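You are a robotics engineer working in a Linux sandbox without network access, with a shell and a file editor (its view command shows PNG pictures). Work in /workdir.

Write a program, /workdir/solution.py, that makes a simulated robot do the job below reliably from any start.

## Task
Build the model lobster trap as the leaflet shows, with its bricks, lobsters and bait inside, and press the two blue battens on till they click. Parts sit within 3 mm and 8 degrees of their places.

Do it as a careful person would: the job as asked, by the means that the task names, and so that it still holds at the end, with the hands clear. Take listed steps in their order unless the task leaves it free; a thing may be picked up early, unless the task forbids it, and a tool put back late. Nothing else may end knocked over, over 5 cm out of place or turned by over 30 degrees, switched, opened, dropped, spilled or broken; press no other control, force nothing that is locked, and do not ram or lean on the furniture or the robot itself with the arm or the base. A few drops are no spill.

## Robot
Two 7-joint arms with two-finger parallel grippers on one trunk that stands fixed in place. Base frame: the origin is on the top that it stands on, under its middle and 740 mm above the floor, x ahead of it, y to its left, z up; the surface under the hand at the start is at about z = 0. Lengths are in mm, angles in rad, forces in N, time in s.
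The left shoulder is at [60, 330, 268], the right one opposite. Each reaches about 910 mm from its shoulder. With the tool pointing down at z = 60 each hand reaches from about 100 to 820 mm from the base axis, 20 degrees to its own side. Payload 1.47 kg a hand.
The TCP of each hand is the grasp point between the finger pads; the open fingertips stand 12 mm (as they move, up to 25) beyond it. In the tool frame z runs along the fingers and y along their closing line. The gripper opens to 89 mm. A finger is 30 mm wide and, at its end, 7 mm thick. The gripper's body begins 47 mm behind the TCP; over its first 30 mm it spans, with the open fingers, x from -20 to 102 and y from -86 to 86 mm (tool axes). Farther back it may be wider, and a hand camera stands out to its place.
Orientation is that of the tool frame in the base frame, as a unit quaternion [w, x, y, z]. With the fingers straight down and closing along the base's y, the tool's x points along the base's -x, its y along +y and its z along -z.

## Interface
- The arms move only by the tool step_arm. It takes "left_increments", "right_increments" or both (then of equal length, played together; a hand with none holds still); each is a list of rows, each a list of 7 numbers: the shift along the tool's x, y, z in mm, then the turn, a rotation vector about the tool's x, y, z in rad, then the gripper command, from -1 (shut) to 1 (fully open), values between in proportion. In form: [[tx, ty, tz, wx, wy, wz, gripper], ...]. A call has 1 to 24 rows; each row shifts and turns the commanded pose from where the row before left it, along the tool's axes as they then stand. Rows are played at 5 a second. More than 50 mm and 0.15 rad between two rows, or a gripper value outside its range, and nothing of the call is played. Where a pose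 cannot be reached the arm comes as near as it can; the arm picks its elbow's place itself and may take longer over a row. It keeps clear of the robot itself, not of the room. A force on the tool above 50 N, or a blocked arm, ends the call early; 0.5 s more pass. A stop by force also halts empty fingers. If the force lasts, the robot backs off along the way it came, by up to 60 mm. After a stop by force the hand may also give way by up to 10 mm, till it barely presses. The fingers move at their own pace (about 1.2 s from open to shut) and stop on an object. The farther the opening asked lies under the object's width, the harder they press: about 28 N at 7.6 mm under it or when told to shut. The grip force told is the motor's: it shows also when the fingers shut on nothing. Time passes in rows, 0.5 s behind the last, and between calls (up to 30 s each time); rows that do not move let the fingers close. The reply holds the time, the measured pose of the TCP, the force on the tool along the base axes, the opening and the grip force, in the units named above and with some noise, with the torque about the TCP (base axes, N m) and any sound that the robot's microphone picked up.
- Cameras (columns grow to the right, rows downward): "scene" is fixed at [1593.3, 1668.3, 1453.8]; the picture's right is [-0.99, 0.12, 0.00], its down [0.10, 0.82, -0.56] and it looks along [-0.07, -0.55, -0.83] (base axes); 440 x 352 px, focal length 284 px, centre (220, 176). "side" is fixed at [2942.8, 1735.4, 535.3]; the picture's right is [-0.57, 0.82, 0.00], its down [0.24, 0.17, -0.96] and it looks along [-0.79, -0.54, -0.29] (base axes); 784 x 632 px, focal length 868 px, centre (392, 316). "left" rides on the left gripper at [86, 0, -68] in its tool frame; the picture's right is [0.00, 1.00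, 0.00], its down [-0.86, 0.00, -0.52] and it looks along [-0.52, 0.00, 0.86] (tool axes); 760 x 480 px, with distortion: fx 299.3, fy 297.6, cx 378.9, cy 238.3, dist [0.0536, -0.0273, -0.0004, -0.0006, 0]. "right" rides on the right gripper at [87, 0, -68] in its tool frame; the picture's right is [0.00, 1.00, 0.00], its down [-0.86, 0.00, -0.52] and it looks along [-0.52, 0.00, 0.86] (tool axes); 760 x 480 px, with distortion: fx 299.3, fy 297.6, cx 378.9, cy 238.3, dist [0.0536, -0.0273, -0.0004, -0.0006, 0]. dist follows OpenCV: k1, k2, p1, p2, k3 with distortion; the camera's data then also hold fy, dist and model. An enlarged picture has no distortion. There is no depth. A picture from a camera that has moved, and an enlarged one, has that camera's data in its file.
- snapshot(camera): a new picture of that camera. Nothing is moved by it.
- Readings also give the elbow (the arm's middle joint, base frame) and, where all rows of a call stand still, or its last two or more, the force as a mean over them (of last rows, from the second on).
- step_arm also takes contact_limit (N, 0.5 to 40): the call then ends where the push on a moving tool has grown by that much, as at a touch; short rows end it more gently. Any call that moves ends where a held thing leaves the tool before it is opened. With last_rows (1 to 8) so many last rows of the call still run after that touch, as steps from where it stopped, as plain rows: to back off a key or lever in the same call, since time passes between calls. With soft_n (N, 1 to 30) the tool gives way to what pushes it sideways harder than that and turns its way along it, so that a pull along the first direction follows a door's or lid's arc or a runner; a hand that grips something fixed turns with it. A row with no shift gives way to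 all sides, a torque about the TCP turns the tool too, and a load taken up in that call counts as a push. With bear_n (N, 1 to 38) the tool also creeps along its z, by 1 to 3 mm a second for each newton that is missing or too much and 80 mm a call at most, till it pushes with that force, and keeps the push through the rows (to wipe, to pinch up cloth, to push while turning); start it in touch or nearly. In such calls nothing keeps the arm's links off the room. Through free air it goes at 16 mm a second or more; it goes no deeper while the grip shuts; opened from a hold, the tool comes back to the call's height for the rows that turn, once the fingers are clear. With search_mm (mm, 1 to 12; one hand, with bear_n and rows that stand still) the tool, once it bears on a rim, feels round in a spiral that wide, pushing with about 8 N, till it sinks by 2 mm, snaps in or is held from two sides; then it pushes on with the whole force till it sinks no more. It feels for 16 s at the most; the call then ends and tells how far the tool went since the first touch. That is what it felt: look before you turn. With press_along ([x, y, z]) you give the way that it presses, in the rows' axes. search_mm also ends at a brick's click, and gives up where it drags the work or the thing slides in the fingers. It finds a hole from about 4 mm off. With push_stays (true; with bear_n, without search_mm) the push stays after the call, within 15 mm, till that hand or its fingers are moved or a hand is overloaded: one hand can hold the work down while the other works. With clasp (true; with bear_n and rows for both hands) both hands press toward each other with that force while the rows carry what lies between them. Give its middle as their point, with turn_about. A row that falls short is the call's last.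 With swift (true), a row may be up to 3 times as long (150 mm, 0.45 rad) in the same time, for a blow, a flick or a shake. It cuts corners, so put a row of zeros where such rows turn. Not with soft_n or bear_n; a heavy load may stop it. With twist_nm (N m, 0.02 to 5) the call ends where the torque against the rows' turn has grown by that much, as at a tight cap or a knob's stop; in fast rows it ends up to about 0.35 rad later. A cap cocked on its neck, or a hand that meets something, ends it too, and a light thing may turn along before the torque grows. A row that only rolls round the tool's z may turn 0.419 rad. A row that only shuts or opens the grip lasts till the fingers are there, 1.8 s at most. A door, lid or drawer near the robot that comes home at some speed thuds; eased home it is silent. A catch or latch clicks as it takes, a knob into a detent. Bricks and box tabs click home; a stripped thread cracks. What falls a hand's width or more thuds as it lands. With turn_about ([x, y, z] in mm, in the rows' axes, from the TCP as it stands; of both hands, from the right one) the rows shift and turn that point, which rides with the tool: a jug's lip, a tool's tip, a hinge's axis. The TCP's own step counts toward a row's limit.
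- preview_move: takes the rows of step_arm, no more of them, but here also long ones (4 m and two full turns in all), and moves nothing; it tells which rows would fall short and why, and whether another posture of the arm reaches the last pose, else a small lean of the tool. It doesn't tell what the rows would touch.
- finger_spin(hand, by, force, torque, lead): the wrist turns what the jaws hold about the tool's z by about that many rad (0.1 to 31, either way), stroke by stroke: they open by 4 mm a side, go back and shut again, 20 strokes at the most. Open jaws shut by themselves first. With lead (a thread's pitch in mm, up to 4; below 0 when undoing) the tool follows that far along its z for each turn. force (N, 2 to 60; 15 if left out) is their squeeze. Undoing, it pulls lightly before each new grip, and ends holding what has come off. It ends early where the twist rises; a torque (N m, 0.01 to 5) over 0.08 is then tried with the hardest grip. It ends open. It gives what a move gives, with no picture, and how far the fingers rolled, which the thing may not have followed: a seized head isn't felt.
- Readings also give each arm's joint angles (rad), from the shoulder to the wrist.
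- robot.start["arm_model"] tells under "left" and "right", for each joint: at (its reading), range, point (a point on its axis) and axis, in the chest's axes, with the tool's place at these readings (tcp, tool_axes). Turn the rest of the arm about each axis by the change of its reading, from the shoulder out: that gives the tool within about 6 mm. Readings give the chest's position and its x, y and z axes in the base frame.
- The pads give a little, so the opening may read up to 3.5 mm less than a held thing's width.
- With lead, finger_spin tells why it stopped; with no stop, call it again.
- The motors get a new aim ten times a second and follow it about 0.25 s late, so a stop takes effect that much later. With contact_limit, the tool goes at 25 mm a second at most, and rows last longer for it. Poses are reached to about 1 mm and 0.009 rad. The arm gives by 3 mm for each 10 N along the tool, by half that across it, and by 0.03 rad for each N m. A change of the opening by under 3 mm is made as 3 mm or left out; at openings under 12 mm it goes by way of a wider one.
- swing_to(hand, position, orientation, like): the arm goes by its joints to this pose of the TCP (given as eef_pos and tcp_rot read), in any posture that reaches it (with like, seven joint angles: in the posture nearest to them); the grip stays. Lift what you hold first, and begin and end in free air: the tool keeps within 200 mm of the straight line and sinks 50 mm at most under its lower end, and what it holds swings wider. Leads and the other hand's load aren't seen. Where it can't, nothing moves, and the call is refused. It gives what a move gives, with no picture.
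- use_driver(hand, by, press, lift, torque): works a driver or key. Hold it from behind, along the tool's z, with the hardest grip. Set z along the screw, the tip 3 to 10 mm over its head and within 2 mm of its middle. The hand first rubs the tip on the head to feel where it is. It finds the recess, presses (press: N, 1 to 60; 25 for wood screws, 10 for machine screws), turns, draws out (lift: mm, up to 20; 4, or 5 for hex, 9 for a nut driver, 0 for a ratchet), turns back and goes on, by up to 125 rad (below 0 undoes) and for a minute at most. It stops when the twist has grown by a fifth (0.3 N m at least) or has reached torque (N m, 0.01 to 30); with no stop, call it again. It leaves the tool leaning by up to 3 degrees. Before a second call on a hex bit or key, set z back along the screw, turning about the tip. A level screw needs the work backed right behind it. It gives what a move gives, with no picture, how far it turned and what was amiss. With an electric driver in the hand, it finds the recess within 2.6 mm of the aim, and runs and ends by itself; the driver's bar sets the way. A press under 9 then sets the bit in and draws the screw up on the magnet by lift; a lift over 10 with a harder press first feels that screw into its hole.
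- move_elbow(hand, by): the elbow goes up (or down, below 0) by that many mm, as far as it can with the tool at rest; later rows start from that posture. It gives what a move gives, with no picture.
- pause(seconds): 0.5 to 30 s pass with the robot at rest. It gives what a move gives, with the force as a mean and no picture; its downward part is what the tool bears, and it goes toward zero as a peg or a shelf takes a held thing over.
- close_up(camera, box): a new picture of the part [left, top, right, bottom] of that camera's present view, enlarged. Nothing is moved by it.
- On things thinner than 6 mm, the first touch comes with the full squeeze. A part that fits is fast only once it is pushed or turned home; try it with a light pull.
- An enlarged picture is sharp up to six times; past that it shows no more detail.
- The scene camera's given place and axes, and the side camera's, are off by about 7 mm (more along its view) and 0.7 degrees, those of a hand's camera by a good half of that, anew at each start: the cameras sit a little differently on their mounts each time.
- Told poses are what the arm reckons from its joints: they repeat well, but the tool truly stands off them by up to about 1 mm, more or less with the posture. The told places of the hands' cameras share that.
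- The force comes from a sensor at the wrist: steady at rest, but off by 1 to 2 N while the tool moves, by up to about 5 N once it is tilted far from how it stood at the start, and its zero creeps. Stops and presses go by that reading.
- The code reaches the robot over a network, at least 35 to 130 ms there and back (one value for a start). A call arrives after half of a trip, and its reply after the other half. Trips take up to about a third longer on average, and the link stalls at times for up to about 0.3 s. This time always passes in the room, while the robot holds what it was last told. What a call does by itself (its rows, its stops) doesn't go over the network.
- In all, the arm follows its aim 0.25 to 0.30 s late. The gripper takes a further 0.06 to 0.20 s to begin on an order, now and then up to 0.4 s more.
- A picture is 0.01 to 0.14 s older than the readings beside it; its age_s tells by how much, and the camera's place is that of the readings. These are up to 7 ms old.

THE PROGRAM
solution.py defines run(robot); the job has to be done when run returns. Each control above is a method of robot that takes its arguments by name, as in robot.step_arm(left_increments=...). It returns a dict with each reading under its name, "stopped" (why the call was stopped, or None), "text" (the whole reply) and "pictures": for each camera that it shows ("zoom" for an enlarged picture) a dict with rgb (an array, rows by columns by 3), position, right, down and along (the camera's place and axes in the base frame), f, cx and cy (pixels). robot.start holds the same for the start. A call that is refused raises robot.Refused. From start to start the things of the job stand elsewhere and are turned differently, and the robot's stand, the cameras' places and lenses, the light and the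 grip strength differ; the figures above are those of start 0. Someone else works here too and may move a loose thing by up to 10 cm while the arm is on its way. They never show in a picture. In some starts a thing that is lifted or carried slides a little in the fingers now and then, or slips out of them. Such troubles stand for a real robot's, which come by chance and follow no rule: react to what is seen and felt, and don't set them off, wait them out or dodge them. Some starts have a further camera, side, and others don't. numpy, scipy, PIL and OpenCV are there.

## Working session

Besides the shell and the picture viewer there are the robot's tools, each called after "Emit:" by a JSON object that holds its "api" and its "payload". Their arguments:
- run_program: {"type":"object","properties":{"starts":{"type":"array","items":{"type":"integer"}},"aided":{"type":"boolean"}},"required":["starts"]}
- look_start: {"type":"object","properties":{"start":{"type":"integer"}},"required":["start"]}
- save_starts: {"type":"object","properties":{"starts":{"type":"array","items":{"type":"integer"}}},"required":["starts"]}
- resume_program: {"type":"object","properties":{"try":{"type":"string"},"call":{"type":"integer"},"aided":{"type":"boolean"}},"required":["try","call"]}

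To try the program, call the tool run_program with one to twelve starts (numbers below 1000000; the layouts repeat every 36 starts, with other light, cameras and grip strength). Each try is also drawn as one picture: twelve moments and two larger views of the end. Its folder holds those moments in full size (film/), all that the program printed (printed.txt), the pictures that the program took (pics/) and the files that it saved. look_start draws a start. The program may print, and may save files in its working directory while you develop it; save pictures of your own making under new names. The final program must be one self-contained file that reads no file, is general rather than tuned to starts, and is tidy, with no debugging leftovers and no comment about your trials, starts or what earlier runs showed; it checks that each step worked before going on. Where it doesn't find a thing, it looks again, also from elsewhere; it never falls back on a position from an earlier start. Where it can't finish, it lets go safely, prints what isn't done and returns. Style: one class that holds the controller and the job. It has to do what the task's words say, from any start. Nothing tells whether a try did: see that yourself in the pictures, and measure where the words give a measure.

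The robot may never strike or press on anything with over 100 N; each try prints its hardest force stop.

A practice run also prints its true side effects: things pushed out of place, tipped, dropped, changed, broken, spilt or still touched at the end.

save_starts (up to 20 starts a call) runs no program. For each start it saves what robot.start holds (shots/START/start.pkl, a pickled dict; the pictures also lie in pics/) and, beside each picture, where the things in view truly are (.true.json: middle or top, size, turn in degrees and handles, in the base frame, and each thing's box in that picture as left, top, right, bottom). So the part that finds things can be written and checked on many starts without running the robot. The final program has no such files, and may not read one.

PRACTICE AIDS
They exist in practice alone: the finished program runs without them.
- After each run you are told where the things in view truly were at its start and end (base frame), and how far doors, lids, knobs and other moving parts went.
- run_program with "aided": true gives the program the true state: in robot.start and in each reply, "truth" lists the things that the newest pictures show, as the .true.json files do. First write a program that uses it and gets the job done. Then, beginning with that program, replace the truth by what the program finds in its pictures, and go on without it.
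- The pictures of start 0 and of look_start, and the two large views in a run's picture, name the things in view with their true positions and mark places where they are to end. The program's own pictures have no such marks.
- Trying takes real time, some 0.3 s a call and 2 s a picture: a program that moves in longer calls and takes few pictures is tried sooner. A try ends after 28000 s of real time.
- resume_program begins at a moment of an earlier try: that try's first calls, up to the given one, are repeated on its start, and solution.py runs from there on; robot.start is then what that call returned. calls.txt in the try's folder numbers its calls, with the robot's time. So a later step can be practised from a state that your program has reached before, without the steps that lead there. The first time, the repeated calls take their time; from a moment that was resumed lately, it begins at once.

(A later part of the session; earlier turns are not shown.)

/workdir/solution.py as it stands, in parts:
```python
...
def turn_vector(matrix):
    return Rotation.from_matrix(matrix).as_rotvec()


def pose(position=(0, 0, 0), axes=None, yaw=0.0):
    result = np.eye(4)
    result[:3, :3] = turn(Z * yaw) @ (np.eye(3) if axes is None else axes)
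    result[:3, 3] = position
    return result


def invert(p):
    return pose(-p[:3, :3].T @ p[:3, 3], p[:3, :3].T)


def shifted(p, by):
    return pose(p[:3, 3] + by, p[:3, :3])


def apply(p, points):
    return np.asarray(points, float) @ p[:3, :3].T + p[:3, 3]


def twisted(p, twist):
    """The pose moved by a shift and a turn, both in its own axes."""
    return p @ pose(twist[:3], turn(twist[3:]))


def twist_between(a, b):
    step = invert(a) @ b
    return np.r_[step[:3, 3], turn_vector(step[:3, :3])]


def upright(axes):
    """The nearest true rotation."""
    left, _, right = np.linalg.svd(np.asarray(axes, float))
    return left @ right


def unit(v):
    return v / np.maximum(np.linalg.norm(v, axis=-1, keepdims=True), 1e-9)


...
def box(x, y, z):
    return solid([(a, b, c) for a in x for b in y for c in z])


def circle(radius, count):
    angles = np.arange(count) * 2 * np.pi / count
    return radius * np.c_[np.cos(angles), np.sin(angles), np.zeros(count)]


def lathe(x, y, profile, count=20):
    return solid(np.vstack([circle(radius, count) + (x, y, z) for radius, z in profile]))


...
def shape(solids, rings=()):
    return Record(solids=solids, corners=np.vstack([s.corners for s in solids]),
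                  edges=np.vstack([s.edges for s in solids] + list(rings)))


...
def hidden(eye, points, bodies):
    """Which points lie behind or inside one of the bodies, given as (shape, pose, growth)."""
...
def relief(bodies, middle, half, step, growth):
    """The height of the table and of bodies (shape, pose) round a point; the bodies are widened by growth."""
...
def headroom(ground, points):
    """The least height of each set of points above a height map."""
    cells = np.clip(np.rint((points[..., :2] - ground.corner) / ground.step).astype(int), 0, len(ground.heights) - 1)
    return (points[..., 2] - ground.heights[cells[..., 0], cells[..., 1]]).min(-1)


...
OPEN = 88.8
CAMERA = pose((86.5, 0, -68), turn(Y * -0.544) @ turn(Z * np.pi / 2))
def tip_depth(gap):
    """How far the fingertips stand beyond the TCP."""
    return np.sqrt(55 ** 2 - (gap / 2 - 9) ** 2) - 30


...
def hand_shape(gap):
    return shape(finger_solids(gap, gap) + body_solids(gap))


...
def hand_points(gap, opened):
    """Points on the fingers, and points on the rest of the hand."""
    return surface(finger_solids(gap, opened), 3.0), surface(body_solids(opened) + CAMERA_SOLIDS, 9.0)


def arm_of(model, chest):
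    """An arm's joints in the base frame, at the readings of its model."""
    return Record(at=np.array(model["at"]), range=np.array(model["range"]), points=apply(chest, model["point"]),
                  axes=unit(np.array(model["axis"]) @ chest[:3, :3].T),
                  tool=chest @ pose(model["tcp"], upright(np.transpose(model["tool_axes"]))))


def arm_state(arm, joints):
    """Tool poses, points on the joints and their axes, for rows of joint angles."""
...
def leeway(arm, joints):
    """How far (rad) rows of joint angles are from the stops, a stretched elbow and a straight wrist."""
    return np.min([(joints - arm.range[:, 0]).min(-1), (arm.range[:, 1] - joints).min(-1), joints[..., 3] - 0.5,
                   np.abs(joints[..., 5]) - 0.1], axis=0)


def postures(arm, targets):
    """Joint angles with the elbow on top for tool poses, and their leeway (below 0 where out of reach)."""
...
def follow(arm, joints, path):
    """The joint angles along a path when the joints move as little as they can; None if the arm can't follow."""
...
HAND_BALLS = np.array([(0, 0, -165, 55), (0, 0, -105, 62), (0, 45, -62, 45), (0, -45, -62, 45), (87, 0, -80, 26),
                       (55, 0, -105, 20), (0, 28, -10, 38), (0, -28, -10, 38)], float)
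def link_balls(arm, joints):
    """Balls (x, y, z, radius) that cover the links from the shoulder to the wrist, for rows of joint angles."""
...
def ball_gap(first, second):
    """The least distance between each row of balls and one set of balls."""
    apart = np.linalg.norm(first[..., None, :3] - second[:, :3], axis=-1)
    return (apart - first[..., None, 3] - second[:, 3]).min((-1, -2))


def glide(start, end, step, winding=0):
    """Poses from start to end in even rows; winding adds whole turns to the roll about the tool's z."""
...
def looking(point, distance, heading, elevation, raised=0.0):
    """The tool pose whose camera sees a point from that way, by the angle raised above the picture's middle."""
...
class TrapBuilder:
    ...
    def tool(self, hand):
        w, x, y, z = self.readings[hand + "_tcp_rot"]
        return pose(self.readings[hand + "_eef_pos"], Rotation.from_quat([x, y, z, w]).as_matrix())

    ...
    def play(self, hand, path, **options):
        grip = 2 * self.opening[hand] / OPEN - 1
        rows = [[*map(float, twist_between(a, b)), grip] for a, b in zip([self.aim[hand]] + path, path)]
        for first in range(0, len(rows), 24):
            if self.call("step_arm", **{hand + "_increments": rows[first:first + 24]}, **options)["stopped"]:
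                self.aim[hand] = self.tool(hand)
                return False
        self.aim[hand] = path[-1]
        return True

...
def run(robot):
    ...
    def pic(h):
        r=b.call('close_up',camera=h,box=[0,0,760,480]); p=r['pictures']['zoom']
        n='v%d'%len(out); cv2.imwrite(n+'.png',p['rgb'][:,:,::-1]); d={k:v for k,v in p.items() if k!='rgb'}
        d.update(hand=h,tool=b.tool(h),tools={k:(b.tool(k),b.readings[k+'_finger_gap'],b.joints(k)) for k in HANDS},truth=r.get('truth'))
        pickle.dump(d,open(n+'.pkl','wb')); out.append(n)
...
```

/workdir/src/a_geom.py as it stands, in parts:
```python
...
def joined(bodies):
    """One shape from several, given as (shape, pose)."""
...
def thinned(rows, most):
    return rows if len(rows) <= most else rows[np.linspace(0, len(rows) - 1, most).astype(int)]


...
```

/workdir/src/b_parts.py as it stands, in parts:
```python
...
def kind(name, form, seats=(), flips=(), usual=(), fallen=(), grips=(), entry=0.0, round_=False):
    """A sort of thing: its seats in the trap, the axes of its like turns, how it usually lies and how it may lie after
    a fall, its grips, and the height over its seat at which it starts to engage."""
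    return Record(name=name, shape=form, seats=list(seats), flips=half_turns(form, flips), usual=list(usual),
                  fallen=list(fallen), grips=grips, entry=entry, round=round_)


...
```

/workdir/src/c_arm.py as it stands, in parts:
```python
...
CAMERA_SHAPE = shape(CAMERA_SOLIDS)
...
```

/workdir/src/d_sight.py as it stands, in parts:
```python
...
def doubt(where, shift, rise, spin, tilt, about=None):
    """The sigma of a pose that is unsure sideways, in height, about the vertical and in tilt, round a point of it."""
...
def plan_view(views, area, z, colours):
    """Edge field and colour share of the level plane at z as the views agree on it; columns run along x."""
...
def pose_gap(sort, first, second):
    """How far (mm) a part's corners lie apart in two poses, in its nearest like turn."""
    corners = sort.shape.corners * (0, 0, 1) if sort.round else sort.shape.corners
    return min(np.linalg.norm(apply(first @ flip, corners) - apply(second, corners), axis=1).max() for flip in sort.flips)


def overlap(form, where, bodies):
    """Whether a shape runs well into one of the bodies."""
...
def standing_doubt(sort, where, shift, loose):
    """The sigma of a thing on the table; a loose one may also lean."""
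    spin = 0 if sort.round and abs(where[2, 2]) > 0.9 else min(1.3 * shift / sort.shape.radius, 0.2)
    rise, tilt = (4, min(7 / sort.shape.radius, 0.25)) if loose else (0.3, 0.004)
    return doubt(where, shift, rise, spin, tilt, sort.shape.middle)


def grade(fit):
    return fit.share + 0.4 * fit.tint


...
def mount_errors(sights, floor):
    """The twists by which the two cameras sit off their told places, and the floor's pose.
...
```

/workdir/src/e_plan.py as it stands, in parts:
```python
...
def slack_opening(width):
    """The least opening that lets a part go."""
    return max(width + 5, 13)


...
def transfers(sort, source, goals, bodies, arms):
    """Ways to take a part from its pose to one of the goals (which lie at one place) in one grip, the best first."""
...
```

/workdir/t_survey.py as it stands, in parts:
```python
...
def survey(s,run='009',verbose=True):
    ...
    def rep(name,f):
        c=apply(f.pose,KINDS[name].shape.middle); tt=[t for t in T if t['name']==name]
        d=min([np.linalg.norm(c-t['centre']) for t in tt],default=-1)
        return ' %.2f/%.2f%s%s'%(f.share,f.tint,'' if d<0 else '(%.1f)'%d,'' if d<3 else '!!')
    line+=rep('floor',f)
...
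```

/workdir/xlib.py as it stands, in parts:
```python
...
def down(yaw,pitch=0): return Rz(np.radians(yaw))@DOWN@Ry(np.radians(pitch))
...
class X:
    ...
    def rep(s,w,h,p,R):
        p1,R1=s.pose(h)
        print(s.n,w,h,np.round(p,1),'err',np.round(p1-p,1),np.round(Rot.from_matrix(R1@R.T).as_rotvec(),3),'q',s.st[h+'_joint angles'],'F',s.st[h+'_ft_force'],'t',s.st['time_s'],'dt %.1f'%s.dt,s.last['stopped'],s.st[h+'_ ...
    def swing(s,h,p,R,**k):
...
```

```bash
cd /workdir; cat > src/f_job.py <<'E'


# ---------------------------------------------------------------- the controller and the job

HANDS = {"left": 1, "right": -1}
DOWN = np.diag([-1.0, 1.0, -1.0])
TABLE = ((60, 920), (-720, 760))
CRUISE = 135
SEEN, SURE = 0.5, 0.7
TRUNK = shape([lathe(0, 0, [(60, 0), (60, 900)], 8)] + [lathe(60, 330 * s, [(65, 0), (65, 300)], 8) for s in SIDES])
STOCK = {"leaflet": 1, "tray": 2, **{name: len(sort.seats) for name, sort in KINDS.items() if sort.seats}}


class Setback(Exception):
    """Something did not go as planned."""


def other(hand):
    return "left" if hand == "right" else "right"


def middle_of(thing):
    return apply(thing.pose, thing.sort.shape.middle)


def corners_of(thing, margin=0):
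    """The corners of a thing's bounding box, widened by a margin."""
    corners = thing.sort.shape.corners
    return apply(thing.pose, box(*zip(corners.min(0) - margin, corners.max(0) + margin), spacing=1e3).corners)


def area_round(point, half):
    return (point[0] - half, point[0] + half), (point[1] - half, point[1] + half)


def levelled(where):
    """The nearest pose that stands level on the table."""
    return pose(where[:3, 3] * (1, 1, 0), yaw=np.arctan2(where[1, 0], where[0, 0]))


class TrapBuilder:
    """Builds the model lobster trap: one hand carries each part while the camera of the other one watches."""

    def __init__(self, robot):
        start = robot.start
        chest = pose(start["chest position"], upright(np.transpose(start["chest axes"])))
        self.robot = robot
        self.readings = dict(start)
        self.arm = {hand: arm_of(start["arm_model"][hand], chest) for hand in HANDS}
        self.lens = {hand: start["pictures"][hand] for hand in HANDS}
        self.mount = {hand: np.zeros(6) for hand in HANDS}
        self.aim = {hand: self.tool(hand) for hand in HANDS}
        self.opening = dict.fromkeys(HANDS, OPEN)
        self.things = []
        self.floor = None
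        self.assembly = KINDS["floor"].shape
        self.bare_table = None
        self.load = None

    # ------------------------------------------------------------ readings and what is known

    def call(self, control, **arguments):
        try:
            reply = getattr(self.robot, control)(**arguments)
        except self.robot.Refused as refusal:
            raise Setback(f"{control} was refused: {refusal}") from refusal
        self.readings.update(reply)
        return reply

    def tool(self, hand):
        w, x, y, z = self.readings[hand + "_tcp_rot"]
        return pose(self.readings[hand + "_eef_pos"], Rotation.from_quat([x, y, z, w]).as_matrix())

    def joints(self, hand):
        return np.array(self.readings[hand + "_joint angles"], float)

    def gap(self, hand):
        return int(np.clip(round(self.readings[hand + "_finger_gap"]), 0, OPEN))

    def carries(self, hand):
        return self.load is not None and self.load.hand == hand

    def bodies(self, *skipped):
        """Shapes and poses of the things that stand somewhere, but for the skipped ones."""
        skipped += (self.load.thing,) if self.load else ()
        return [(thing.sort.shape, thing.pose) for thing in self.things if all(thing is not s for s in skipped)]

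    def screens(self, point, *skipped):
        """The bodies that may hide something near a point."""
        return [(form, where, 0) for form, where in self.bodies(*skipped)
                if np.linalg.norm(apply(where, form.middle) - point) < form.radius + 220]

    def loose(self, name=None):
        return [thing for thing in self.things
                if thing.seat is None and thing is not self.floor and name in (None, thing.sort.name)]

    def built(self):
        """The wooden parts of the trap as far as it stands."""
        return [self.floor] + [thing for thing in self.things if thing.seat is not None and thing.sort.shape.colours == WOOD]

    def note(self, sort, where):
        self.things.append(Record(sort=sort, pose=where, seat=None))
        return self.things[-1]

    def forget(self, things):
        self.things = [thing for thing in self.things if all(thing is not lost for lost in things)]

    def move_floor(self, where):
        self.floor.pose = levelled(where)
        for thing in self.things:
            if thing.seat is not None:
                thing.pose = self.floor.pose @ thing.seat

    # ------------------------------------------------------------ moving the arms

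    def send(self, hand, rows, **options):
        """Plays twists as rows and tells whether all of them ran."""
        grip = 2 * self.opening[hand] / OPEN - 1
        rows, stopped = [[*map(float, row), grip] for row in rows], None
        for first in range(0, len(rows), 24):
            stopped = stopped or self.call("step_arm", **{hand + "_increments": rows[first:first + 24]}, **options)["stopped"]
        if stopped:
            self.aim[hand] = self.tool(hand)
        if self.carries(hand) and self.readings[hand + "_finger_gap"] < self.load.gap / 2:
            thing, self.load = self.load.thing, None
            self.forget([thing])
            raise Setback(f"the {thing.sort.name} slipped out of the fingers")
        return not stopped

    def play(self, hand, path, **options):
        start, self.aim[hand] = self.aim[hand], path[-1]
        return self.send(hand, [twist_between(a, b) for a, b in zip([start] + path, path)], **options)

    def trim(self, hand):
        """Takes up what the tool lags behind its aim."""
        for _ in range(2):
            miss = twist_between(self.tool(hand), self.aim[hand])
            if np.linalg.norm(miss[:3]) > 12 or np.linalg.norm(miss[3:]) > 0.1:
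                self.aim[hand] = self.tool(hand)
                raise Setback("the arm fell short of its aim")
            if np.abs(miss / (0.4, 0.4, 0.6, 0.004, 0.004, 0.003)).max() > 1:
                self.send(hand, [miss, np.zeros(6)], contact_limit=10)

    def feel_to(self, hand, target, step=5.0, force=8):
        """Moves slowly to a pose and tells whether nothing was touched on the way."""
        return self.play(hand, glide(self.aim[hand], target, step), contact_limit=force)

    def set_fingers(self, hand, opening):
        self.opening[hand] = opening
        self.send(hand, np.zeros((1, 6)))
        self.send(hand, np.zeros((1, 6)))

    def outline(self, hand):
        """Points on the hand and on what it carries, in the tool's axes."""
        points = [thinned(part, 250) for part in hand_points(self.gap(hand), self.gap(hand))]
        if self.carries(hand):
            form = self.load.thing.sort.shape
            points.append(apply(self.load.pose, np.vstack([form.corners, thinned(form.edges[:, :3], 150)])))
        return np.vstack(points)

    def lifted(self, hand, tool, level=CRUISE):
        """A tool pose, raised till all of the hand and its load is above a level."""
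        return shifted(tool, Z * max(0, level - apply(tool, self.outline(hand))[:, 2].min()))

    def balls(self, hand, joints):
        """Balls that cover an arm with its hand and load, for rows of joint angles."""
        own = HAND_BALLS
        if self.carries(hand):
            corners = corners_of(Record(sort=self.load.thing.sort, pose=self.load.pose))
            own = np.vstack([own, np.c_[corners, np.full(len(corners), 20)]])
        moved = [np.c_[apply(tool, own[:, :3]), own[:, 3]] for tool in arm_state(self.arm[hand], joints)[0]]
        return np.concatenate([link_balls(self.arm[hand], joints), moved], 1)

    def surroundings(self):
        """Height maps that keep the hands, and the arms' links, off everything that stands round them."""
        bodies = self.bodies()
        return relief(bodies + [(TRUNK, pose())], (400, 0), 900, 10, 18), relief(bodies, (400, 0), 900, 15, 62)

    def margins(self, hand, tools, joints, grounds, others):
        """For poses of an arm: how far (mm) it stays off the things, and off the balls of the other arm."""
        points, balls = self.outline(hand), self.balls(hand, joints)
        links = balls[:, 2:15, :3] - Z * balls[:, 2:15, 3:]
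        above = headroom(grounds[0], np.array([apply(tool, points) for tool in tools]))
        return np.minimum(above, headroom(grounds[1], links) + 15), ball_gap(balls, others)

    def route(self, hand, target):
        """A path to a pose above the things that the arm can follow freely, or None."""
        arm, start, grounds = self.arm[hand], self.aim[hand], self.surroundings()
        others = self.balls(other(hand), self.joints(other(hand))[None])[0]
        now = self.margins(hand, [start], self.joints(hand)[None], grounds, others)
        for level in (CRUISE, 210, 310):
            up, over = self.lifted(hand, start, level), self.lifted(hand, target, level)
            for winding in (0, 1, -1):
                rise, across = glide(start, up, 25) + [up], glide(up, over, 42, winding) + [over]
                path = rise + across + glide(over, target, 25) + [target]
                joints = follow(arm, self.joints(hand), path)
                if joints is not None and leeway(arm, joints).min() > min(0.1, leeway(arm, self.joints(hand)) - 0.01):
                    clear, apart = self.margins(hand, path, joints, grounds, others)
                    if clear[len(rise):].min() > 12 and apart.min() > min(20, now[1][0] - 2):
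                        return path
        return None

    def swing(self, hand, target):
        """Goes to a pose by the joints, into the posture with the elbow on top."""
        x, y, z, w = Rotation.from_matrix(target[:3, :3]).as_quat().tolist()
        like = postures(self.arm[hand], target[None])[0][0].tolist()
        reply = self.call("swing_to", hand=hand, position=target[:3, 3].tolist(), orientation=[w, x, y, z], like=like)
        self.aim[hand] = self.tool(hand) if reply["stopped"] else target
        if reply["stopped"]:
            raise Setback(reply["stopped"])

    def rise(self, hand, level=CRUISE):
        if not self.play(hand, glide(self.aim[hand], self.lifted(hand, self.aim[hand], level), 20)):
            raise Setback("the hand was stopped while it rose")

    def travel(self, hand, target, first=True):
        """Goes to a pose above the things; the other arm makes way if need be."""
        path = self.route(hand, target)
        if path is None and first and not self.carries(other(hand)):
            self.park(other(hand), False)
            path = self.route(hand, target)
        if path is None:
            self.rise(hand, 330)
            self.swing(hand, self.lifted(hand, target, 330))
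            path = self.route(hand, target)
        if path is None or not self.play(hand, path):
            raise Setback("there is no free way for the arm")

    def park(self, hand, first=True):
        side = HANDS[hand]
        options = np.array([pose((380, side * 520, 380), DOWN, yaw) for yaw in np.arange(12) * np.pi / 6])
        joints, room = postures(self.arm[hand], options)
        turning = np.abs(joints[:, 6] - self.joints(hand)[6]) + 100 * (room < 0.3)
        self.travel(hand, options[np.argmin(turning)], first)

    # ------------------------------------------------------------ looking

    def look(self, hand, points=None):
        """A view from a hand's camera, enlarged to hold the points."""
        lens = self.lens[hand]
        size = np.array(lens["rgb"].shape[1::-1])
        low, high = np.zeros(2), size
        if points is not None:
            local = apply(invert(self.tool(hand) @ CAMERA), points)
            pixels = np.clip(local[:, :2] / np.maximum(local[:, 2:], 1) * lens["f"] + (lens["cx"], lens["cy"]), 0, size)
            half = size / 2 * np.clip(((np.ptp(pixels, axis=0) + 30) / size).max(), 0.2, 1)
            centre = np.clip((pixels.min(0) + pixels.max(0)) / 2, half, size - half)
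            low, high = centre - half, centre + half
        box_ = [int(round(value)) for value in (*low, *high)]
        picture = self.call("close_up", camera=hand, box=box_)["pictures"]["zoom"]
        blockers = [(hand_shape(self.gap(each)), self.tool(each), 1.5) for each in HANDS]
        view = view_of(picture, blockers + [(CAMERA_SHAPE, self.tool(other(hand)), 3)])
        view.hand, view.pose = hand, twisted(view.told, self.mount[hand])
        return view

    def viewpoints(self, hand, point, distances, elevations, others=None):
        """The poses from which a hand's camera can look at a point, with the arm's joint angles and leeway there."""
        tools = np.array([looking(point, distance, heading, np.radians(elevation), 0.1) for distance in distances
                          for elevation in elevations for heading in np.arange(18) * np.pi / 9])
        joints, room = postures(self.arm[hand], tools)
        clear, apart = self.margins(hand, tools, joints, self.surroundings(), np.zeros((1, 4)) if others is None else others)
        lowest_ = np.array([apply(tool, self.outline(hand))[:, 2].min() for tool in tools[:1]])
        good = (room > 0.25) & (clear > 25) & (apart > 35) & (lowest_ > 0)
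        return tools[good], joints[good], room[good]

    def inspect(self, point, radius, count=3, hands=None):
        """Views of a spot from several sides, taken by the hand that gets round it best."""
        options = {hand: self.viewpoints(hand, point, [max(280, 1.8 * radius)], [62])
                   for hand in hands or HANDS if not self.carries(hand)}
        hand = max(options, key=lambda each: len(options[each][0]) + HANDS[each] * point[1] / 50)
        tools, joints, _ = options[hand]
        order = np.argsort(joints[:, 6] * (1 if self.joints(hand)[6] < 0 else -1))
        self.opening[hand], views = OPEN, []
        for k in sorted({int((n + 0.5) * len(order) / count) for n in range(count)}) if len(order) else ():
            self.travel(hand, tools[order[k]])
            views.append(self.look(hand, point + circle(radius, 12)))
        return views

    def overview(self):
        """Views of the whole table from high above."""
        views = []
        for hand in HANDS:
            self.opening[hand] = OPEN
            self.rise(hand, 360)
        tours = {hand: [looking(np.array([500, side * 270, 0]), 520, np.radians(-side * heading), np.radians(70), 0.1)
                        for heading in (35, 120, 210, 300)] for hand, side in HANDS.items()}
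        for hand in sorted(HANDS, key=lambda each: -HANDS[each] * self.aim[each][1, 3]):
            self.swing(hand, tours[hand][0])
        for hand in HANDS:
            for tool in tours[hand]:
                self.travel(hand, tool)
                views.append(self.look(hand))
            self.park(hand)
        return views

    def calibrate(self, views):
        """Learns from views of the floor how the two cameras sit on their mounts."""
        form, where, sights = self.assembly, self.floor.pose, []
        for view in views:
            others = self.screens(where[:3, 3], *self.built())
            fit = fit_pose(form, where, [view], others, doubt(where, 6, 0.5, 0.012, 0.002))
            fit = fit_pose(form, fit.pose, [view], others, doubt(where, 1.5, 2, 0.004, 0.006))
            if fit.count > 200 and fit.share > 0.4:
                sights.append((view.hand, view.told, fit))
        if len({hand for hand, _, _ in sights}) < 2:
            raise Setback("the cameras don't both show the trap's floor")
        self.mount, where = mount_errors(sights, where)
        self.move_floor(where)
        for view in views:
            view.pose = twisted(view.told, self.mount[view.hand])

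    def find_floor(self, views, area):
        """Looks for the trap in an area and tells whether it is there."""
        sort = kind("floor", self.assembly, usual=[pose()])
        fits = locate(sort, 1, sort.usual, views, area, [], 1.6)
        if not fits or fits[0].share < 0.3:
            return False
        self.floor = self.floor or self.note(KINDS["floor"], fits[0].pose)
        self.move_floor(fits[0].pose)
        return True

    def missing(self, name):
        return STOCK[name] - sum(thing.sort.name == name for thing in self.things)

    def gather(self, scenes, names, fallen=False):
        """Looks in scenes (views, area) for the things of these names that aren't known yet."""
        for least in (SURE, SEEN):
            for name in sorted(names, key=lambda each: -KINDS[each].shape.radius):
                sort, count = KINDS[name], self.missing(name)
                others = [(form, where, 0) for form, where in self.bodies()]
                fits = [fit for views, area in scenes if count and views
                        for fit in locate(sort, count, sort.usual + sort.fallen * fallen, views, area, others,
                                          0.6 if sort.seats else 2)]
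                for fit in sorted(fits, key=grade, reverse=True):
                    if self.missing(name) and grade(fit) > least and not overlap(sort.shape, fit.pose, self.bodies()):
                        self.note(sort, fit.pose)

    def survey(self):
        """Finds the trap's floor, the trays, the leaflet and the parts."""
        self.forget(self.loose())
        wide = self.overview()
        if not self.find_floor(wide, TABLE):
            raise Setback("the trap's floor isn't to be seen")
        self.calibrate(wide)
        self.gather([(wide, TABLE)], ("leaflet", "tray"))
        near = [view for hand in HANDS for view in self.inspect(middle_of(self.floor), 160, 2, [hand])]
        self.calibrate(wide + near)
        self.bare_table = plan_view(wide, TABLE, 0, ("table",))[..., 2] > 0.1
        scenes = [(self.inspect(middle_of(tray), 250), area_round(middle_of(tray), 320)) for tray in self.loose("tray")]
        parts = [name for step in STEPS for name in step]
        self.gather(scenes, parts)
        self.gather([(wide, TABLE)], parts, True)

    def review(self, point, radius=200):
        """Looks afresh at all that stands round a point."""
        views, area = self.inspect(np.r_[point[:2], 20], radius), area_round(point, radius + 60)
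        if np.linalg.norm((middle_of(self.floor) - point)[:2]) < radius:
            self.find_floor(views, area_round(point, radius + 150))
        near = [thing for thing in self.loose() if np.linalg.norm((middle_of(thing) - point)[:2]) < radius]
        self.forget([thing for thing in near if not self.refit(thing, views, 2)])
        self.gather([(views, area)], STOCK, True)

    def refit(self, thing, views, shift):
        """Corrects a standing thing's pose from views, and tells whether they show it there."""
        fit = fit_pose(thing.sort.shape, thing.pose, views, self.screens(middle_of(thing), thing),
                       standing_doubt(thing.sort, thing.pose, shift, False))
        if grade(fit) > SEEN:
            thing.pose = fit.pose
        return grade(fit) > SEEN

    # ------------------------------------------------------------ taking a part

    def best_transfer(self, things, goals):
        """The cheapest way to bring one of the things to one of the goals in one grip, or None."""
        plans = []
        for thing in things:
            plan = next(transfers(thing.sort, thing.pose, goals, self.bodies(thing), self.arm), None)
            if plan:
                plan.thing, plan.start = thing, invert(thing.pose) @ plan.start
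                plans.append(plan)
        return min(plans, key=lambda each: each.cost, default=None)

    def pick(self, plan):
        """Takes a part by the planned hold; the hand's camera checks its place on the way down."""
        hand, thing = plan.hand, plan.thing
        planned = thing.pose

        def grasp():
            return thing.pose @ plan.start @ plan.hold

        def check(shift):
            if not self.refit(thing, [self.look(hand, corners_of(thing, 25))], shift) or \
                    pose_gap(thing.sort, thing.pose, planned) > 8:
                self.rise(hand)
                self.review(middle_of(thing))
                raise Setback(f"the {thing.sort.name} isn't where it was")

        self.opening[hand] = plan.opening
        self.travel(hand, self.lifted(hand, grasp()))
        check(3)
        above = max(corners_of(thing)[:, 2].max() + 12 - apply(grasp(), Z * tip_depth(plan.opening))[2], 15)
        free = self.feel_to(hand, shifted(grasp(), Z * above))
        if free:
            self.trim(hand)
            check(1.5)
            free = self.feel_to(hand, shifted(grasp(), Z * (above - 6))) and self.feel_to(hand, grasp(), 3.5)
        if free:
            self.trim(hand)
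            self.set_fingers(hand, 0)
        gap = self.readings[hand + "_finger_gap"]
        if not free or not max(plan.width - 5, 2) < gap < plan.width + 2.5:
            self.set_fingers(hand, plan.opening)
            self.rise(hand)
            self.review(middle_of(thing))
            raise Setback(f"the fingers didn't get hold of the {thing.sort.name}")
        self.load = Record(hand=hand, thing=thing, pose=invert(plan.hold), gap=gap, width=plan.width)
        self.play(hand, glide(self.aim[hand], shifted(self.aim[hand], Z * 18), 4))

    # ------------------------------------------------------------ setting a part down

    def watch(self, hand, sort, goal, tool):
        """Puts a hand's camera where it sees a part well that the other hand, at that tool pose, holds at its goal."""
        worker, point = other(hand), apply(goal, sort.shape.middle)
        stack = np.array([shifted(tool, Z * z) for z in (0, 60, 130)])
        others = self.balls(worker, postures(self.arm[worker], stack)[0]).reshape(-1, 4)
        tools, joints, room = self.viewpoints(hand, point, (340, 400, 470), (35, 50), others)
        if not len(tools):
            raise Setback("there is no place to watch from")
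        edges = apply(shifted(goal, Z * sort.entry), thinned(sort.shape.edges[:, :3], 60))
        screens = [(hand_shape(20), shifted(tool, Z * sort.entry), 2)] + self.screens(point)
        tools = np.concatenate([tools, self.aim[hand][None]])
        merits = []
        for eye in (tools @ CAMERA)[:, :3, 3]:
            way = point - eye
            merits.append(2 * (1 - hidden(eye, edges, screens).mean()) + abs(unit(way) @ tool[:3, 1]) - np.linalg.norm(way) / 500)
        merits = np.array(merits) - np.r_[np.abs(joints - self.joints(hand)).max(1) / 20 + np.maximum(0, 0.5 - room), -0.2]
        local = apply(invert(self.aim[hand] @ CAMERA), point)
        in_sight = abs(local[0]) < 0.4 * local[2] and -0.45 * local[2] < local[1] < 0
        if not in_sight or ball_gap(self.balls(hand, self.joints(hand)[None]), others)[0] < 30:
            merits[-1] = -np.inf
        if np.argmax(merits) < len(joints):
            self.opening[hand] = OPEN
            self.travel(hand, tools[np.argmax(merits)])

    def fit_trap(self, views, shift, start):
        others = self.screens(start[:3, 3], *self.built())
        if self.load:
            others.append((self.load.thing.sort.shape, self.tool(self.load.hand) @ self.load.pose, 2))
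        sigma = doubt(start, shift, min(shift, 1), shift / 200, min(shift, 1) / 300, self.assembly.middle)
        return fit_pose(self.assembly, start, views, others, sigma)

    def fit_load(self, views, slack):
        """Measures how the part sits between the fingers, and tells whether the views show it."""
        load, tool = self.load, self.tool(self.load.hand)
        sort = load.thing.sort
        wobble = 0.04 if sort.name == "lobster" or sort.round else 0.008
        for widening in (1, 3):
            sigma = doubt(load.pose, 1, 1, 1, 1, invert(load.pose)[:3, 3]) * (
                slack * widening, 0.5, slack * widening, wobble, slack * widening * min(1.5 / sort.shape.radius, 0.03), wobble)
            fit = fit_pose(sort.shape, tool @ load.pose, views, self.screens(tool[:3, 3]), sigma)
            if grade(fit) > SEEN:
                load.pose = invert(tool) @ fit.pose
                return True
        return False

    def both_views(self, hand, focus, margin):
        return [self.look(each, corners_of(focus, margin) if each == hand else
                          np.vstack([corners_of(focus, margin), corners_of(self.floor)])) for each in (hand, other(hand))]

    def link_views(self, views):
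        """Fits the trap in the views of both hands. Gives the move that takes the second view to agree with the first."""
        second = self.fit_trap(views[1:], 4, self.floor.pose)
        first = self.fit_trap(views[:1], 2, second.pose)
        if min(first.share, second.share) < 0.3:
            return None, None
        link = first.pose @ invert(second.pose)
        views[1].pose = link @ views[1].pose
        self.move_floor(first.pose)
        return link, first.pose

    def release(self, hand):
        load, self.load = self.load, None
        load.thing.pose = self.tool(hand) @ load.pose
        self.set_fingers(hand, slack_opening(load.width))
        self.play(hand, glide(self.aim[hand], shifted(self.aim[hand], Z * 24), 6))
        self.rise(hand)

    def insert(self, seat):
        """Lowers the carried part into its seat, steering by both cameras, and lets it go."""
        load = self.load
        hand, thing, sort = load.hand, load.thing, load.thing.sort
        self.travel(hand, self.lifted(hand, self.floor.pose @ seat @ invert(load.pose)))
        thing.pose = self.tool(hand) @ load.pose
        views = [self.look(each, np.vstack([corners_of(thing, 15), corners_of(self.floor, 15)])) for each in (hand, other(hand))]
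        link, trap = self.link_views(views)
        if link is None:
            raise Setback("the trap isn't where it was")
        if not self.fit_load(views, 2.5):
            raise Setback(f"the {sort.name} isn't to be seen in the hand")
        for attempt in range(4):
            if not self.feel_to(hand, shifted(trap @ seat @ invert(load.pose), Z * (sort.entry + 8))):
                raise Setback(f"something is in the way of the {sort.name}")
            self.trim(hand)
            thing.pose = self.tool(hand) @ load.pose
            points = np.vstack([corners_of(thing, 30), corners_of(Record(sort=sort, pose=trap @ seat), 50)])
            views = [self.look(each, points) for each in (hand, other(hand))]
            views[1].pose = link @ views[1].pose
            fit = self.fit_trap(views, 1.5, trap)
            if fit.share < 0.3 or not self.fit_load(views, 1.2):
                raise Setback(f"the {sort.name} or the trap has moved")
            trap = fit.pose
            self.move_floor(trap)
            goal = trap @ seat @ invert(load.pose)
            self.feel_to(hand, shifted(goal, Z * (sort.entry + 2.5)), 2.5)
            self.trim(hand)
            self.feel_to(hand, shifted(goal, -Z * 1.5), 2.5, 6)
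            short = self.tool(hand)[2, 3] - goal[2, 3]
            if 1.5 < short < sort.entry - 2:
                self.feel_to(hand, shifted(goal, -Z * 4), 1.5, 12)
                short = self.tool(hand)[2, 3] - goal[2, 3]
            if short < (sort.entry - 2 if sort.name == "batten" else 2):
                self.release(hand)
                return link
            self.play(hand, glide(self.aim[hand], shifted(self.aim[hand], Z * 5), 2.5))
        raise Setback(f"the {sort.name} doesn't go into its seat")

    def press(self, hand, batten):
        """Presses a batten home with the shut fingertips and tells whether it clicked."""
        self.set_fingers(hand, 0)
        top = middle_of(batten) + Z * (5 + tip_depth(0))
        tool = pose(top, self.aim[hand][:3, :3])
        self.feel_to(hand, shifted(tool, Z * 5))
        self.feel_to(hand, shifted(tool, -Z * 10), 2, 6)
        clicked = False
        for _ in range(14):
            self.play(hand, [shifted(self.aim[hand], -Z * 1.5)] * 2)
            clicked = "click" in self.readings["text"]
            if clicked or np.linalg.norm(self.readings[hand + "_ft_force"]) > 44:
                break
        self.play(hand, glide(self.aim[hand], shifted(self.tool(hand), Z * 15), 5))
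        self.rise(hand)
        return clicked

    def confirm(self, hand, thing, seat):
        """Checks with both cameras that a part sits in its seat."""
        sort = thing.sort
        thing.pose = self.floor.pose @ seat
        views = [self.look(each, corners_of(thing, 70)) for each in (hand, other(hand))]
        link, trap = self.link_views(views)
        if link is None:
            raise Setback("the trap isn't where it was")
        start = trap @ seat
        fit = fit_pose(sort.shape, start, views, self.screens(middle_of(thing), thing),
                       doubt(start, 2, 2.5, 2 / sort.shape.radius, 3 / sort.shape.radius, sort.shape.middle))
        thing.pose = fit.pose
        return grade(fit) > SEEN and pose_gap(sort, fit.pose, start) < 3

    # ------------------------------------------------------------ the job

    def fit_in(self, sort, seat):
        """One attempt to bring a part of a sort to a seat."""
        if not self.loose(sort.name):
            self.survey()
        goal = self.floor.pose @ seat
        plan = self.best_transfer(self.loose(sort.name), [goal])
        if plan is None:
            raise Setback(f"no {sort.name} can be taken")
        hand, thing, seat = plan.hand, plan.thing, invert(self.floor.pose) @ plan.goal
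        self.watch(other(hand), sort, plan.goal, plan.goal @ plan.hold)
        self.pick(plan)
        self.insert(seat)
        if sort.name == "batten":
            self.press(hand, thing)
        if not self.confirm(hand, thing, seat):
            raise Setback(f"the {sort.name} doesn't sit in its seat")
        thing.seat, thing.pose = seat, self.floor.pose @ seat
        if sort.shape.colours == WOOD:
            self.assembly = joined([(each.sort.shape, invert(self.floor.pose) @ each.pose) for each in self.built()])

    def persist(self, action, *arguments):
        for attempt in range(3):
            try:
                return action(*arguments)
            except Setback:
                if attempt == 2 or self.load:
                    raise

    def build(self):
        try:
            if self.floor is None:
                self.persist(self.survey)
            for name in (name for step in STEPS for name in step):
                for seat in KINDS[name].seats[sum(t.sort.name == name and t.seat is not None for t in self.things):]:
                    self.persist(self.fit_in, KINDS[name], seat)
            for hand in HANDS:
                self.park(hand)
        except Setback as setback:
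            print("Not finished:", setback)


def run(robot):
    TrapBuilder(robot).build()
E
cat > src/z_dev.py <<'E'


# ---- dev tail
import pickle as _pk, time as _t, traceback as _tb, resource as _rs, os as _os
cv2.setNumThreads(1)
np.set_printoptions(precision=2, suppress=True, linewidth=200)
_L = open('log.txt', 'w'); _F = open('fits.pkl', 'wb'); _P = _pk.Pickler(_F); _S = Record(calls=0, pics=0, depth=0, t=0, T0=_t.time(), fits=0)
def _log(*a):
    print('%d %.0f %.0f %.0f' % (_S.calls, _S.t, _t.process_time(), _t.time() - _S.T0), ' ' * _S.depth, *a, file=_L, flush=True)
def _name(form):
    return next((n for n, k in KINDS.items() if k.shape is form), 'trap')
_fit = fit_pose
def fit_pose(form, start, views, others, sigma):
    f = _fit(form, start, views, others, sigma)
    _P.dump((form, start, [Record(n=v.n, hand=getattr(v, 'hand', None), told=v.told, pose=v.pose, f=v.f, centre=v.centre, blockers=v.blockers) for v in views], list(others), sigma, f)); _F.flush()
    if not getattr(_S, 'quiet', 0):
        d = apply(f.pose, form.middle) - apply(start, form.middle)
        _log('#%d' % _S.fits, _name(form), [v.n for v in views], 'sh %.2f ti %.2f n %d' % (f.share, f.tint, f.count), 'd', d, 'deg', np.degrees(turn_vector(f.pose[:3, :3] @ start[:3, :3].T)))
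    _S.fits += 1
    return f
_locate = locate
def locate(sort, count, rests, views, area, others, blur=0.6):
    _S.quiet = 1; r = _locate(sort, count, rests, views, area, others, blur); _S.quiet = 0
    _log('locate', sort.name, count, [v.n for v in views], ' '.join('%.2f/%.2f%s' % (f.share, f.tint, apply(f.pose, sort.shape.middle).round()) for f in r[:count + 1]))
    return r
_view_of = view_of
def view_of(picture, blockers):
    v = _view_of(picture, blockers); v.n = _S.pics; _S.pics += 1
    return v
def _traced(name):
    inner = getattr(TrapBuilder, name)
    def outer(self, *a, **k):
        _log(name, *[x if isinstance(x, (str, int, float)) else getattr(x, 'name', None) or (x[:3, 3] if getattr(x, 'shape', 0) == (4, 4) else x if getattr(x, 'shape', 0) == (3,) else '') for x in a]); _S.depth += 1
        try:
            return inner(self, *a, **k)
        except Setback as e:
            if not getattr(e, 'told', 0): _log('SETBACK', e); e.told = 1
            raise
        finally:
            _S.depth -= 1
    setattr(TrapBuilder, name, outer)
for _n in 'survey review fit_in pick insert press confirm watch park swing inspect release put_aside set_down recover'.split():
    if hasattr(TrapBuilder, _n): _traced(_n)
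class Dev(TrapBuilder):
    def call(self, control, **a):
        r = super().call(control, **a); _S.calls += 1; _S.t = r.get('time_s', _S.t)
        extra = [l for l in r['text'].split('\n') if not l.startswith(('time_s', 'left_', 'right_', 'chest'))]
        if control == 'close_up':
            if r.get('truth'): _pk.dump(r['truth'], open('truth%d.pkl' % _S.pics, 'wb'))
        else:
            h = a.get('hand') or ('left' if 'left_increments' in a else 'right')
            _log('>', control[:4], h[0], len(a.get(h + '_increments', ())), a.get('contact_limit', ''), np.array(r[h + '_eef_pos']), 'e', twist_between(self.aim[h], self.tool(h))[:3].round(1), 'F', np.array(r[h + '_ft_force']), 'g', r[h + '_finger_gap'], ' | '.join(extra).replace('the force on the tool changed by as much as was asked; the commanded pose now lies on the row\'s line, as far along as the tool got', 'TOUCH')[:300])
        return r
    def best_transfer(self, things, goals):
        p = super().best_transfer(things, goals)
        _log('plan', p and (p.hand, round(p.cost, 2), p.width, p.opening, middle_of(p.thing), 'tip', apply(p.goal @ p.hold, Z * tip_depth(p.width))[2].round(1), (p.thing.pose @ p.start @ p.hold)[:3, 2]))
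        return p
    def state(self):
        return dict(things=[(t.sort.name, t.pose, t.seat) for t in self.things], mount=self.mount, aim=self.aim, opening=self.opening, bare=np.packbits(self.bare_table), bshape=self.bare_table.shape,
                    lens={h: {k: (v if k != 'rgb' else v.shape) for k, v in l.items()} for h, l in self.lens.items()}, arm=self.arm)
    def fit_in(self, sort, seat):
        _pk.dump(self.state(), open('state%d.pkl' % (_S.calls + CALL0), 'wb')); _log('STATE', _S.calls + CALL0, 'rss', _rs.getrusage(0).ru_maxrss >> 10)
        if sort.name == UNTIL: raise KeyboardInterrupt
        return super().fit_in(sort, seat)
def run(robot):
    if STATE is None: b = Dev(robot)
    else:
        s = _pk.loads(__import__('base64').b64decode(STATE)); b = Dev.__new__(Dev)
        b.robot, b.readings, b.arm, b.mount, b.aim, b.opening, b.load = robot, dict(robot.start), s['arm'], s['mount'], s['aim'], s['opening'], None
        b.lens = {h: dict(l, rgb=np.zeros(l['rgb'], np.uint8)) for h, l in s['lens'].items()}
        b.bare_table = np.unpackbits(s['bare'])[:np.prod(s['bshape'])].reshape(s['bshape']) > 0
        b.things = [Record(sort=KINDS[n], pose=p, seat=q) for n, p, q in s['things']]; b.floor = next(t for t in b.things if t.sort.name == 'floor')
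        b.assembly = joined([(t.sort.shape, invert(b.floor.pose) @ t.pose) for t in b.built()])
    try: b.build()
    except KeyboardInterrupt: pass
    except Exception: _log(_tb.format_exc()); print(_tb.format_exc()[-600:])
    _log('END rss', _rs.getrusage(0).ru_maxrss >> 10)
E
cat > build.py <<'E'
"build.py [final | until=NAME | state=PATH]"
import sys,base64,re
a=dict(x.split('=') if '=' in x else (x,1) for x in sys.argv[1:])
s=''.join(open('/workdir/src/'+f+'.py').read() for f in 'a_geom b_parts c_arm d_sight e_plan f_job'.split())
if 'final' not in a:
    st=a.get('state')
    s+='\nUNTIL=%r\nSTATE=%r\nCALL0=%d\n'%(a.get('until'),st and base64.b64encode(open(st,'rb').read()).decode(),int(re.search(r'state(\d+)',st)[1]) if st else 0)+open('/workdir/src/z_dev.py').read()
compile(s,'solution.py','exec'); open('/workdir/solution.py','w').write(s); print(len(s.splitlines()),'lines')
E
python build.py until=lobster
```

```text
1672 lines
```

Emit:
{"api": "run_program", "payload": {"starts": [0]}}

```text
start 0: the program ran to its end; ended at 246 s after 84 calls; force stops 0; side effects: none; picture: runs/010_start0/film.png
truly, at the start (base frame, mm): trap floor middle [495.0, 69.0, 23.0], turned 166.0 degrees; side panel middle [433.0, -234.0, 52.0], turned 90.0 degrees; side panel middle [383.0, -234.0, 52.0], turned 90.0 degrees; top lath middle [629.0, -233.0, 30.0], turned 90.0 degrees; top lath middle [583.0, -234.0, 30.0], turned 90.0 degrees; top lath middle [537.0, -234.0, 30.0], turned 90.0 degrees; top lath middle [491.0, -234.0, 30.0], turned 90.0 degrees; end frame middle [435.0, 265.0, 61.0], turned 90.0 degrees; end frame middle [435.0, 355.0, 61.0], turned 90.0 degrees; net frame middle [435.0, 310.0, 53.0], turned 90.0 degrees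; ballast brick middle [560.0, 270.0, 27.0], turned 90.0 degrees; toy lobster middle [635.0, 290.0, 21.0], turned 90.0 degrees; ballast brick middle [560.0, 355.0, 27.0], turned 90.0 degrees; toy lobster middle [635.0, 400.0, 21.0], turned 90.0 degrees; bait bead middle [565.0, 425.0, 32.0], turned 90.0 degrees; model buoy middle [584.0, 575.0, 15.0], turned 179.0 degrees
truly, at the end (base frame, mm): trap floor middle [495.0, 69.0, 23.0], turned 166.0 degrees; side panel middle [433.0, -234.0, 52.0], turned 90.0 degrees; side panel middle [383.0, -234.0, 52.0], turned 90.0 degrees; top lath middle [629.0, -233.0, 30.0], turned 90.0 degrees; top lath middle [583.0, -234.0, 30.0], turned 90.0 degrees; top lath middle [537.0, -234.0, 30.0], turned 90.0 degrees; top lath middle [491.0, -234.0, 30.0], turned 90.0 degrees; end frame middle [435.0, 265.0, 61.0], turned 90.0 degrees; end frame middle [435.0, 355.0, 61.0], turned 90.0 degrees; net frame middle [435.0, 310.0, 53.0], turned 90.0 degrees; ballast brick middle [560.0, 270.0, 27.0], turned 90.0 degrees; toy lobster middle [635.0, 290.0, 21.0], turned 90.0 degrees; ballast brick middle [560.0, 355.0, 27.0], turned 90.0 degrees; toy lobster middle [635.0, 400.0, 21.0], turned 90.0 degrees; bait bead middle [565.0, 428.0, 32.0], turned 87.0 degrees; model buoy middle [584.0, 575.0, 15.0], turned 179.0 degrees
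Not finished: the fingers didn't get hold of the bead
```

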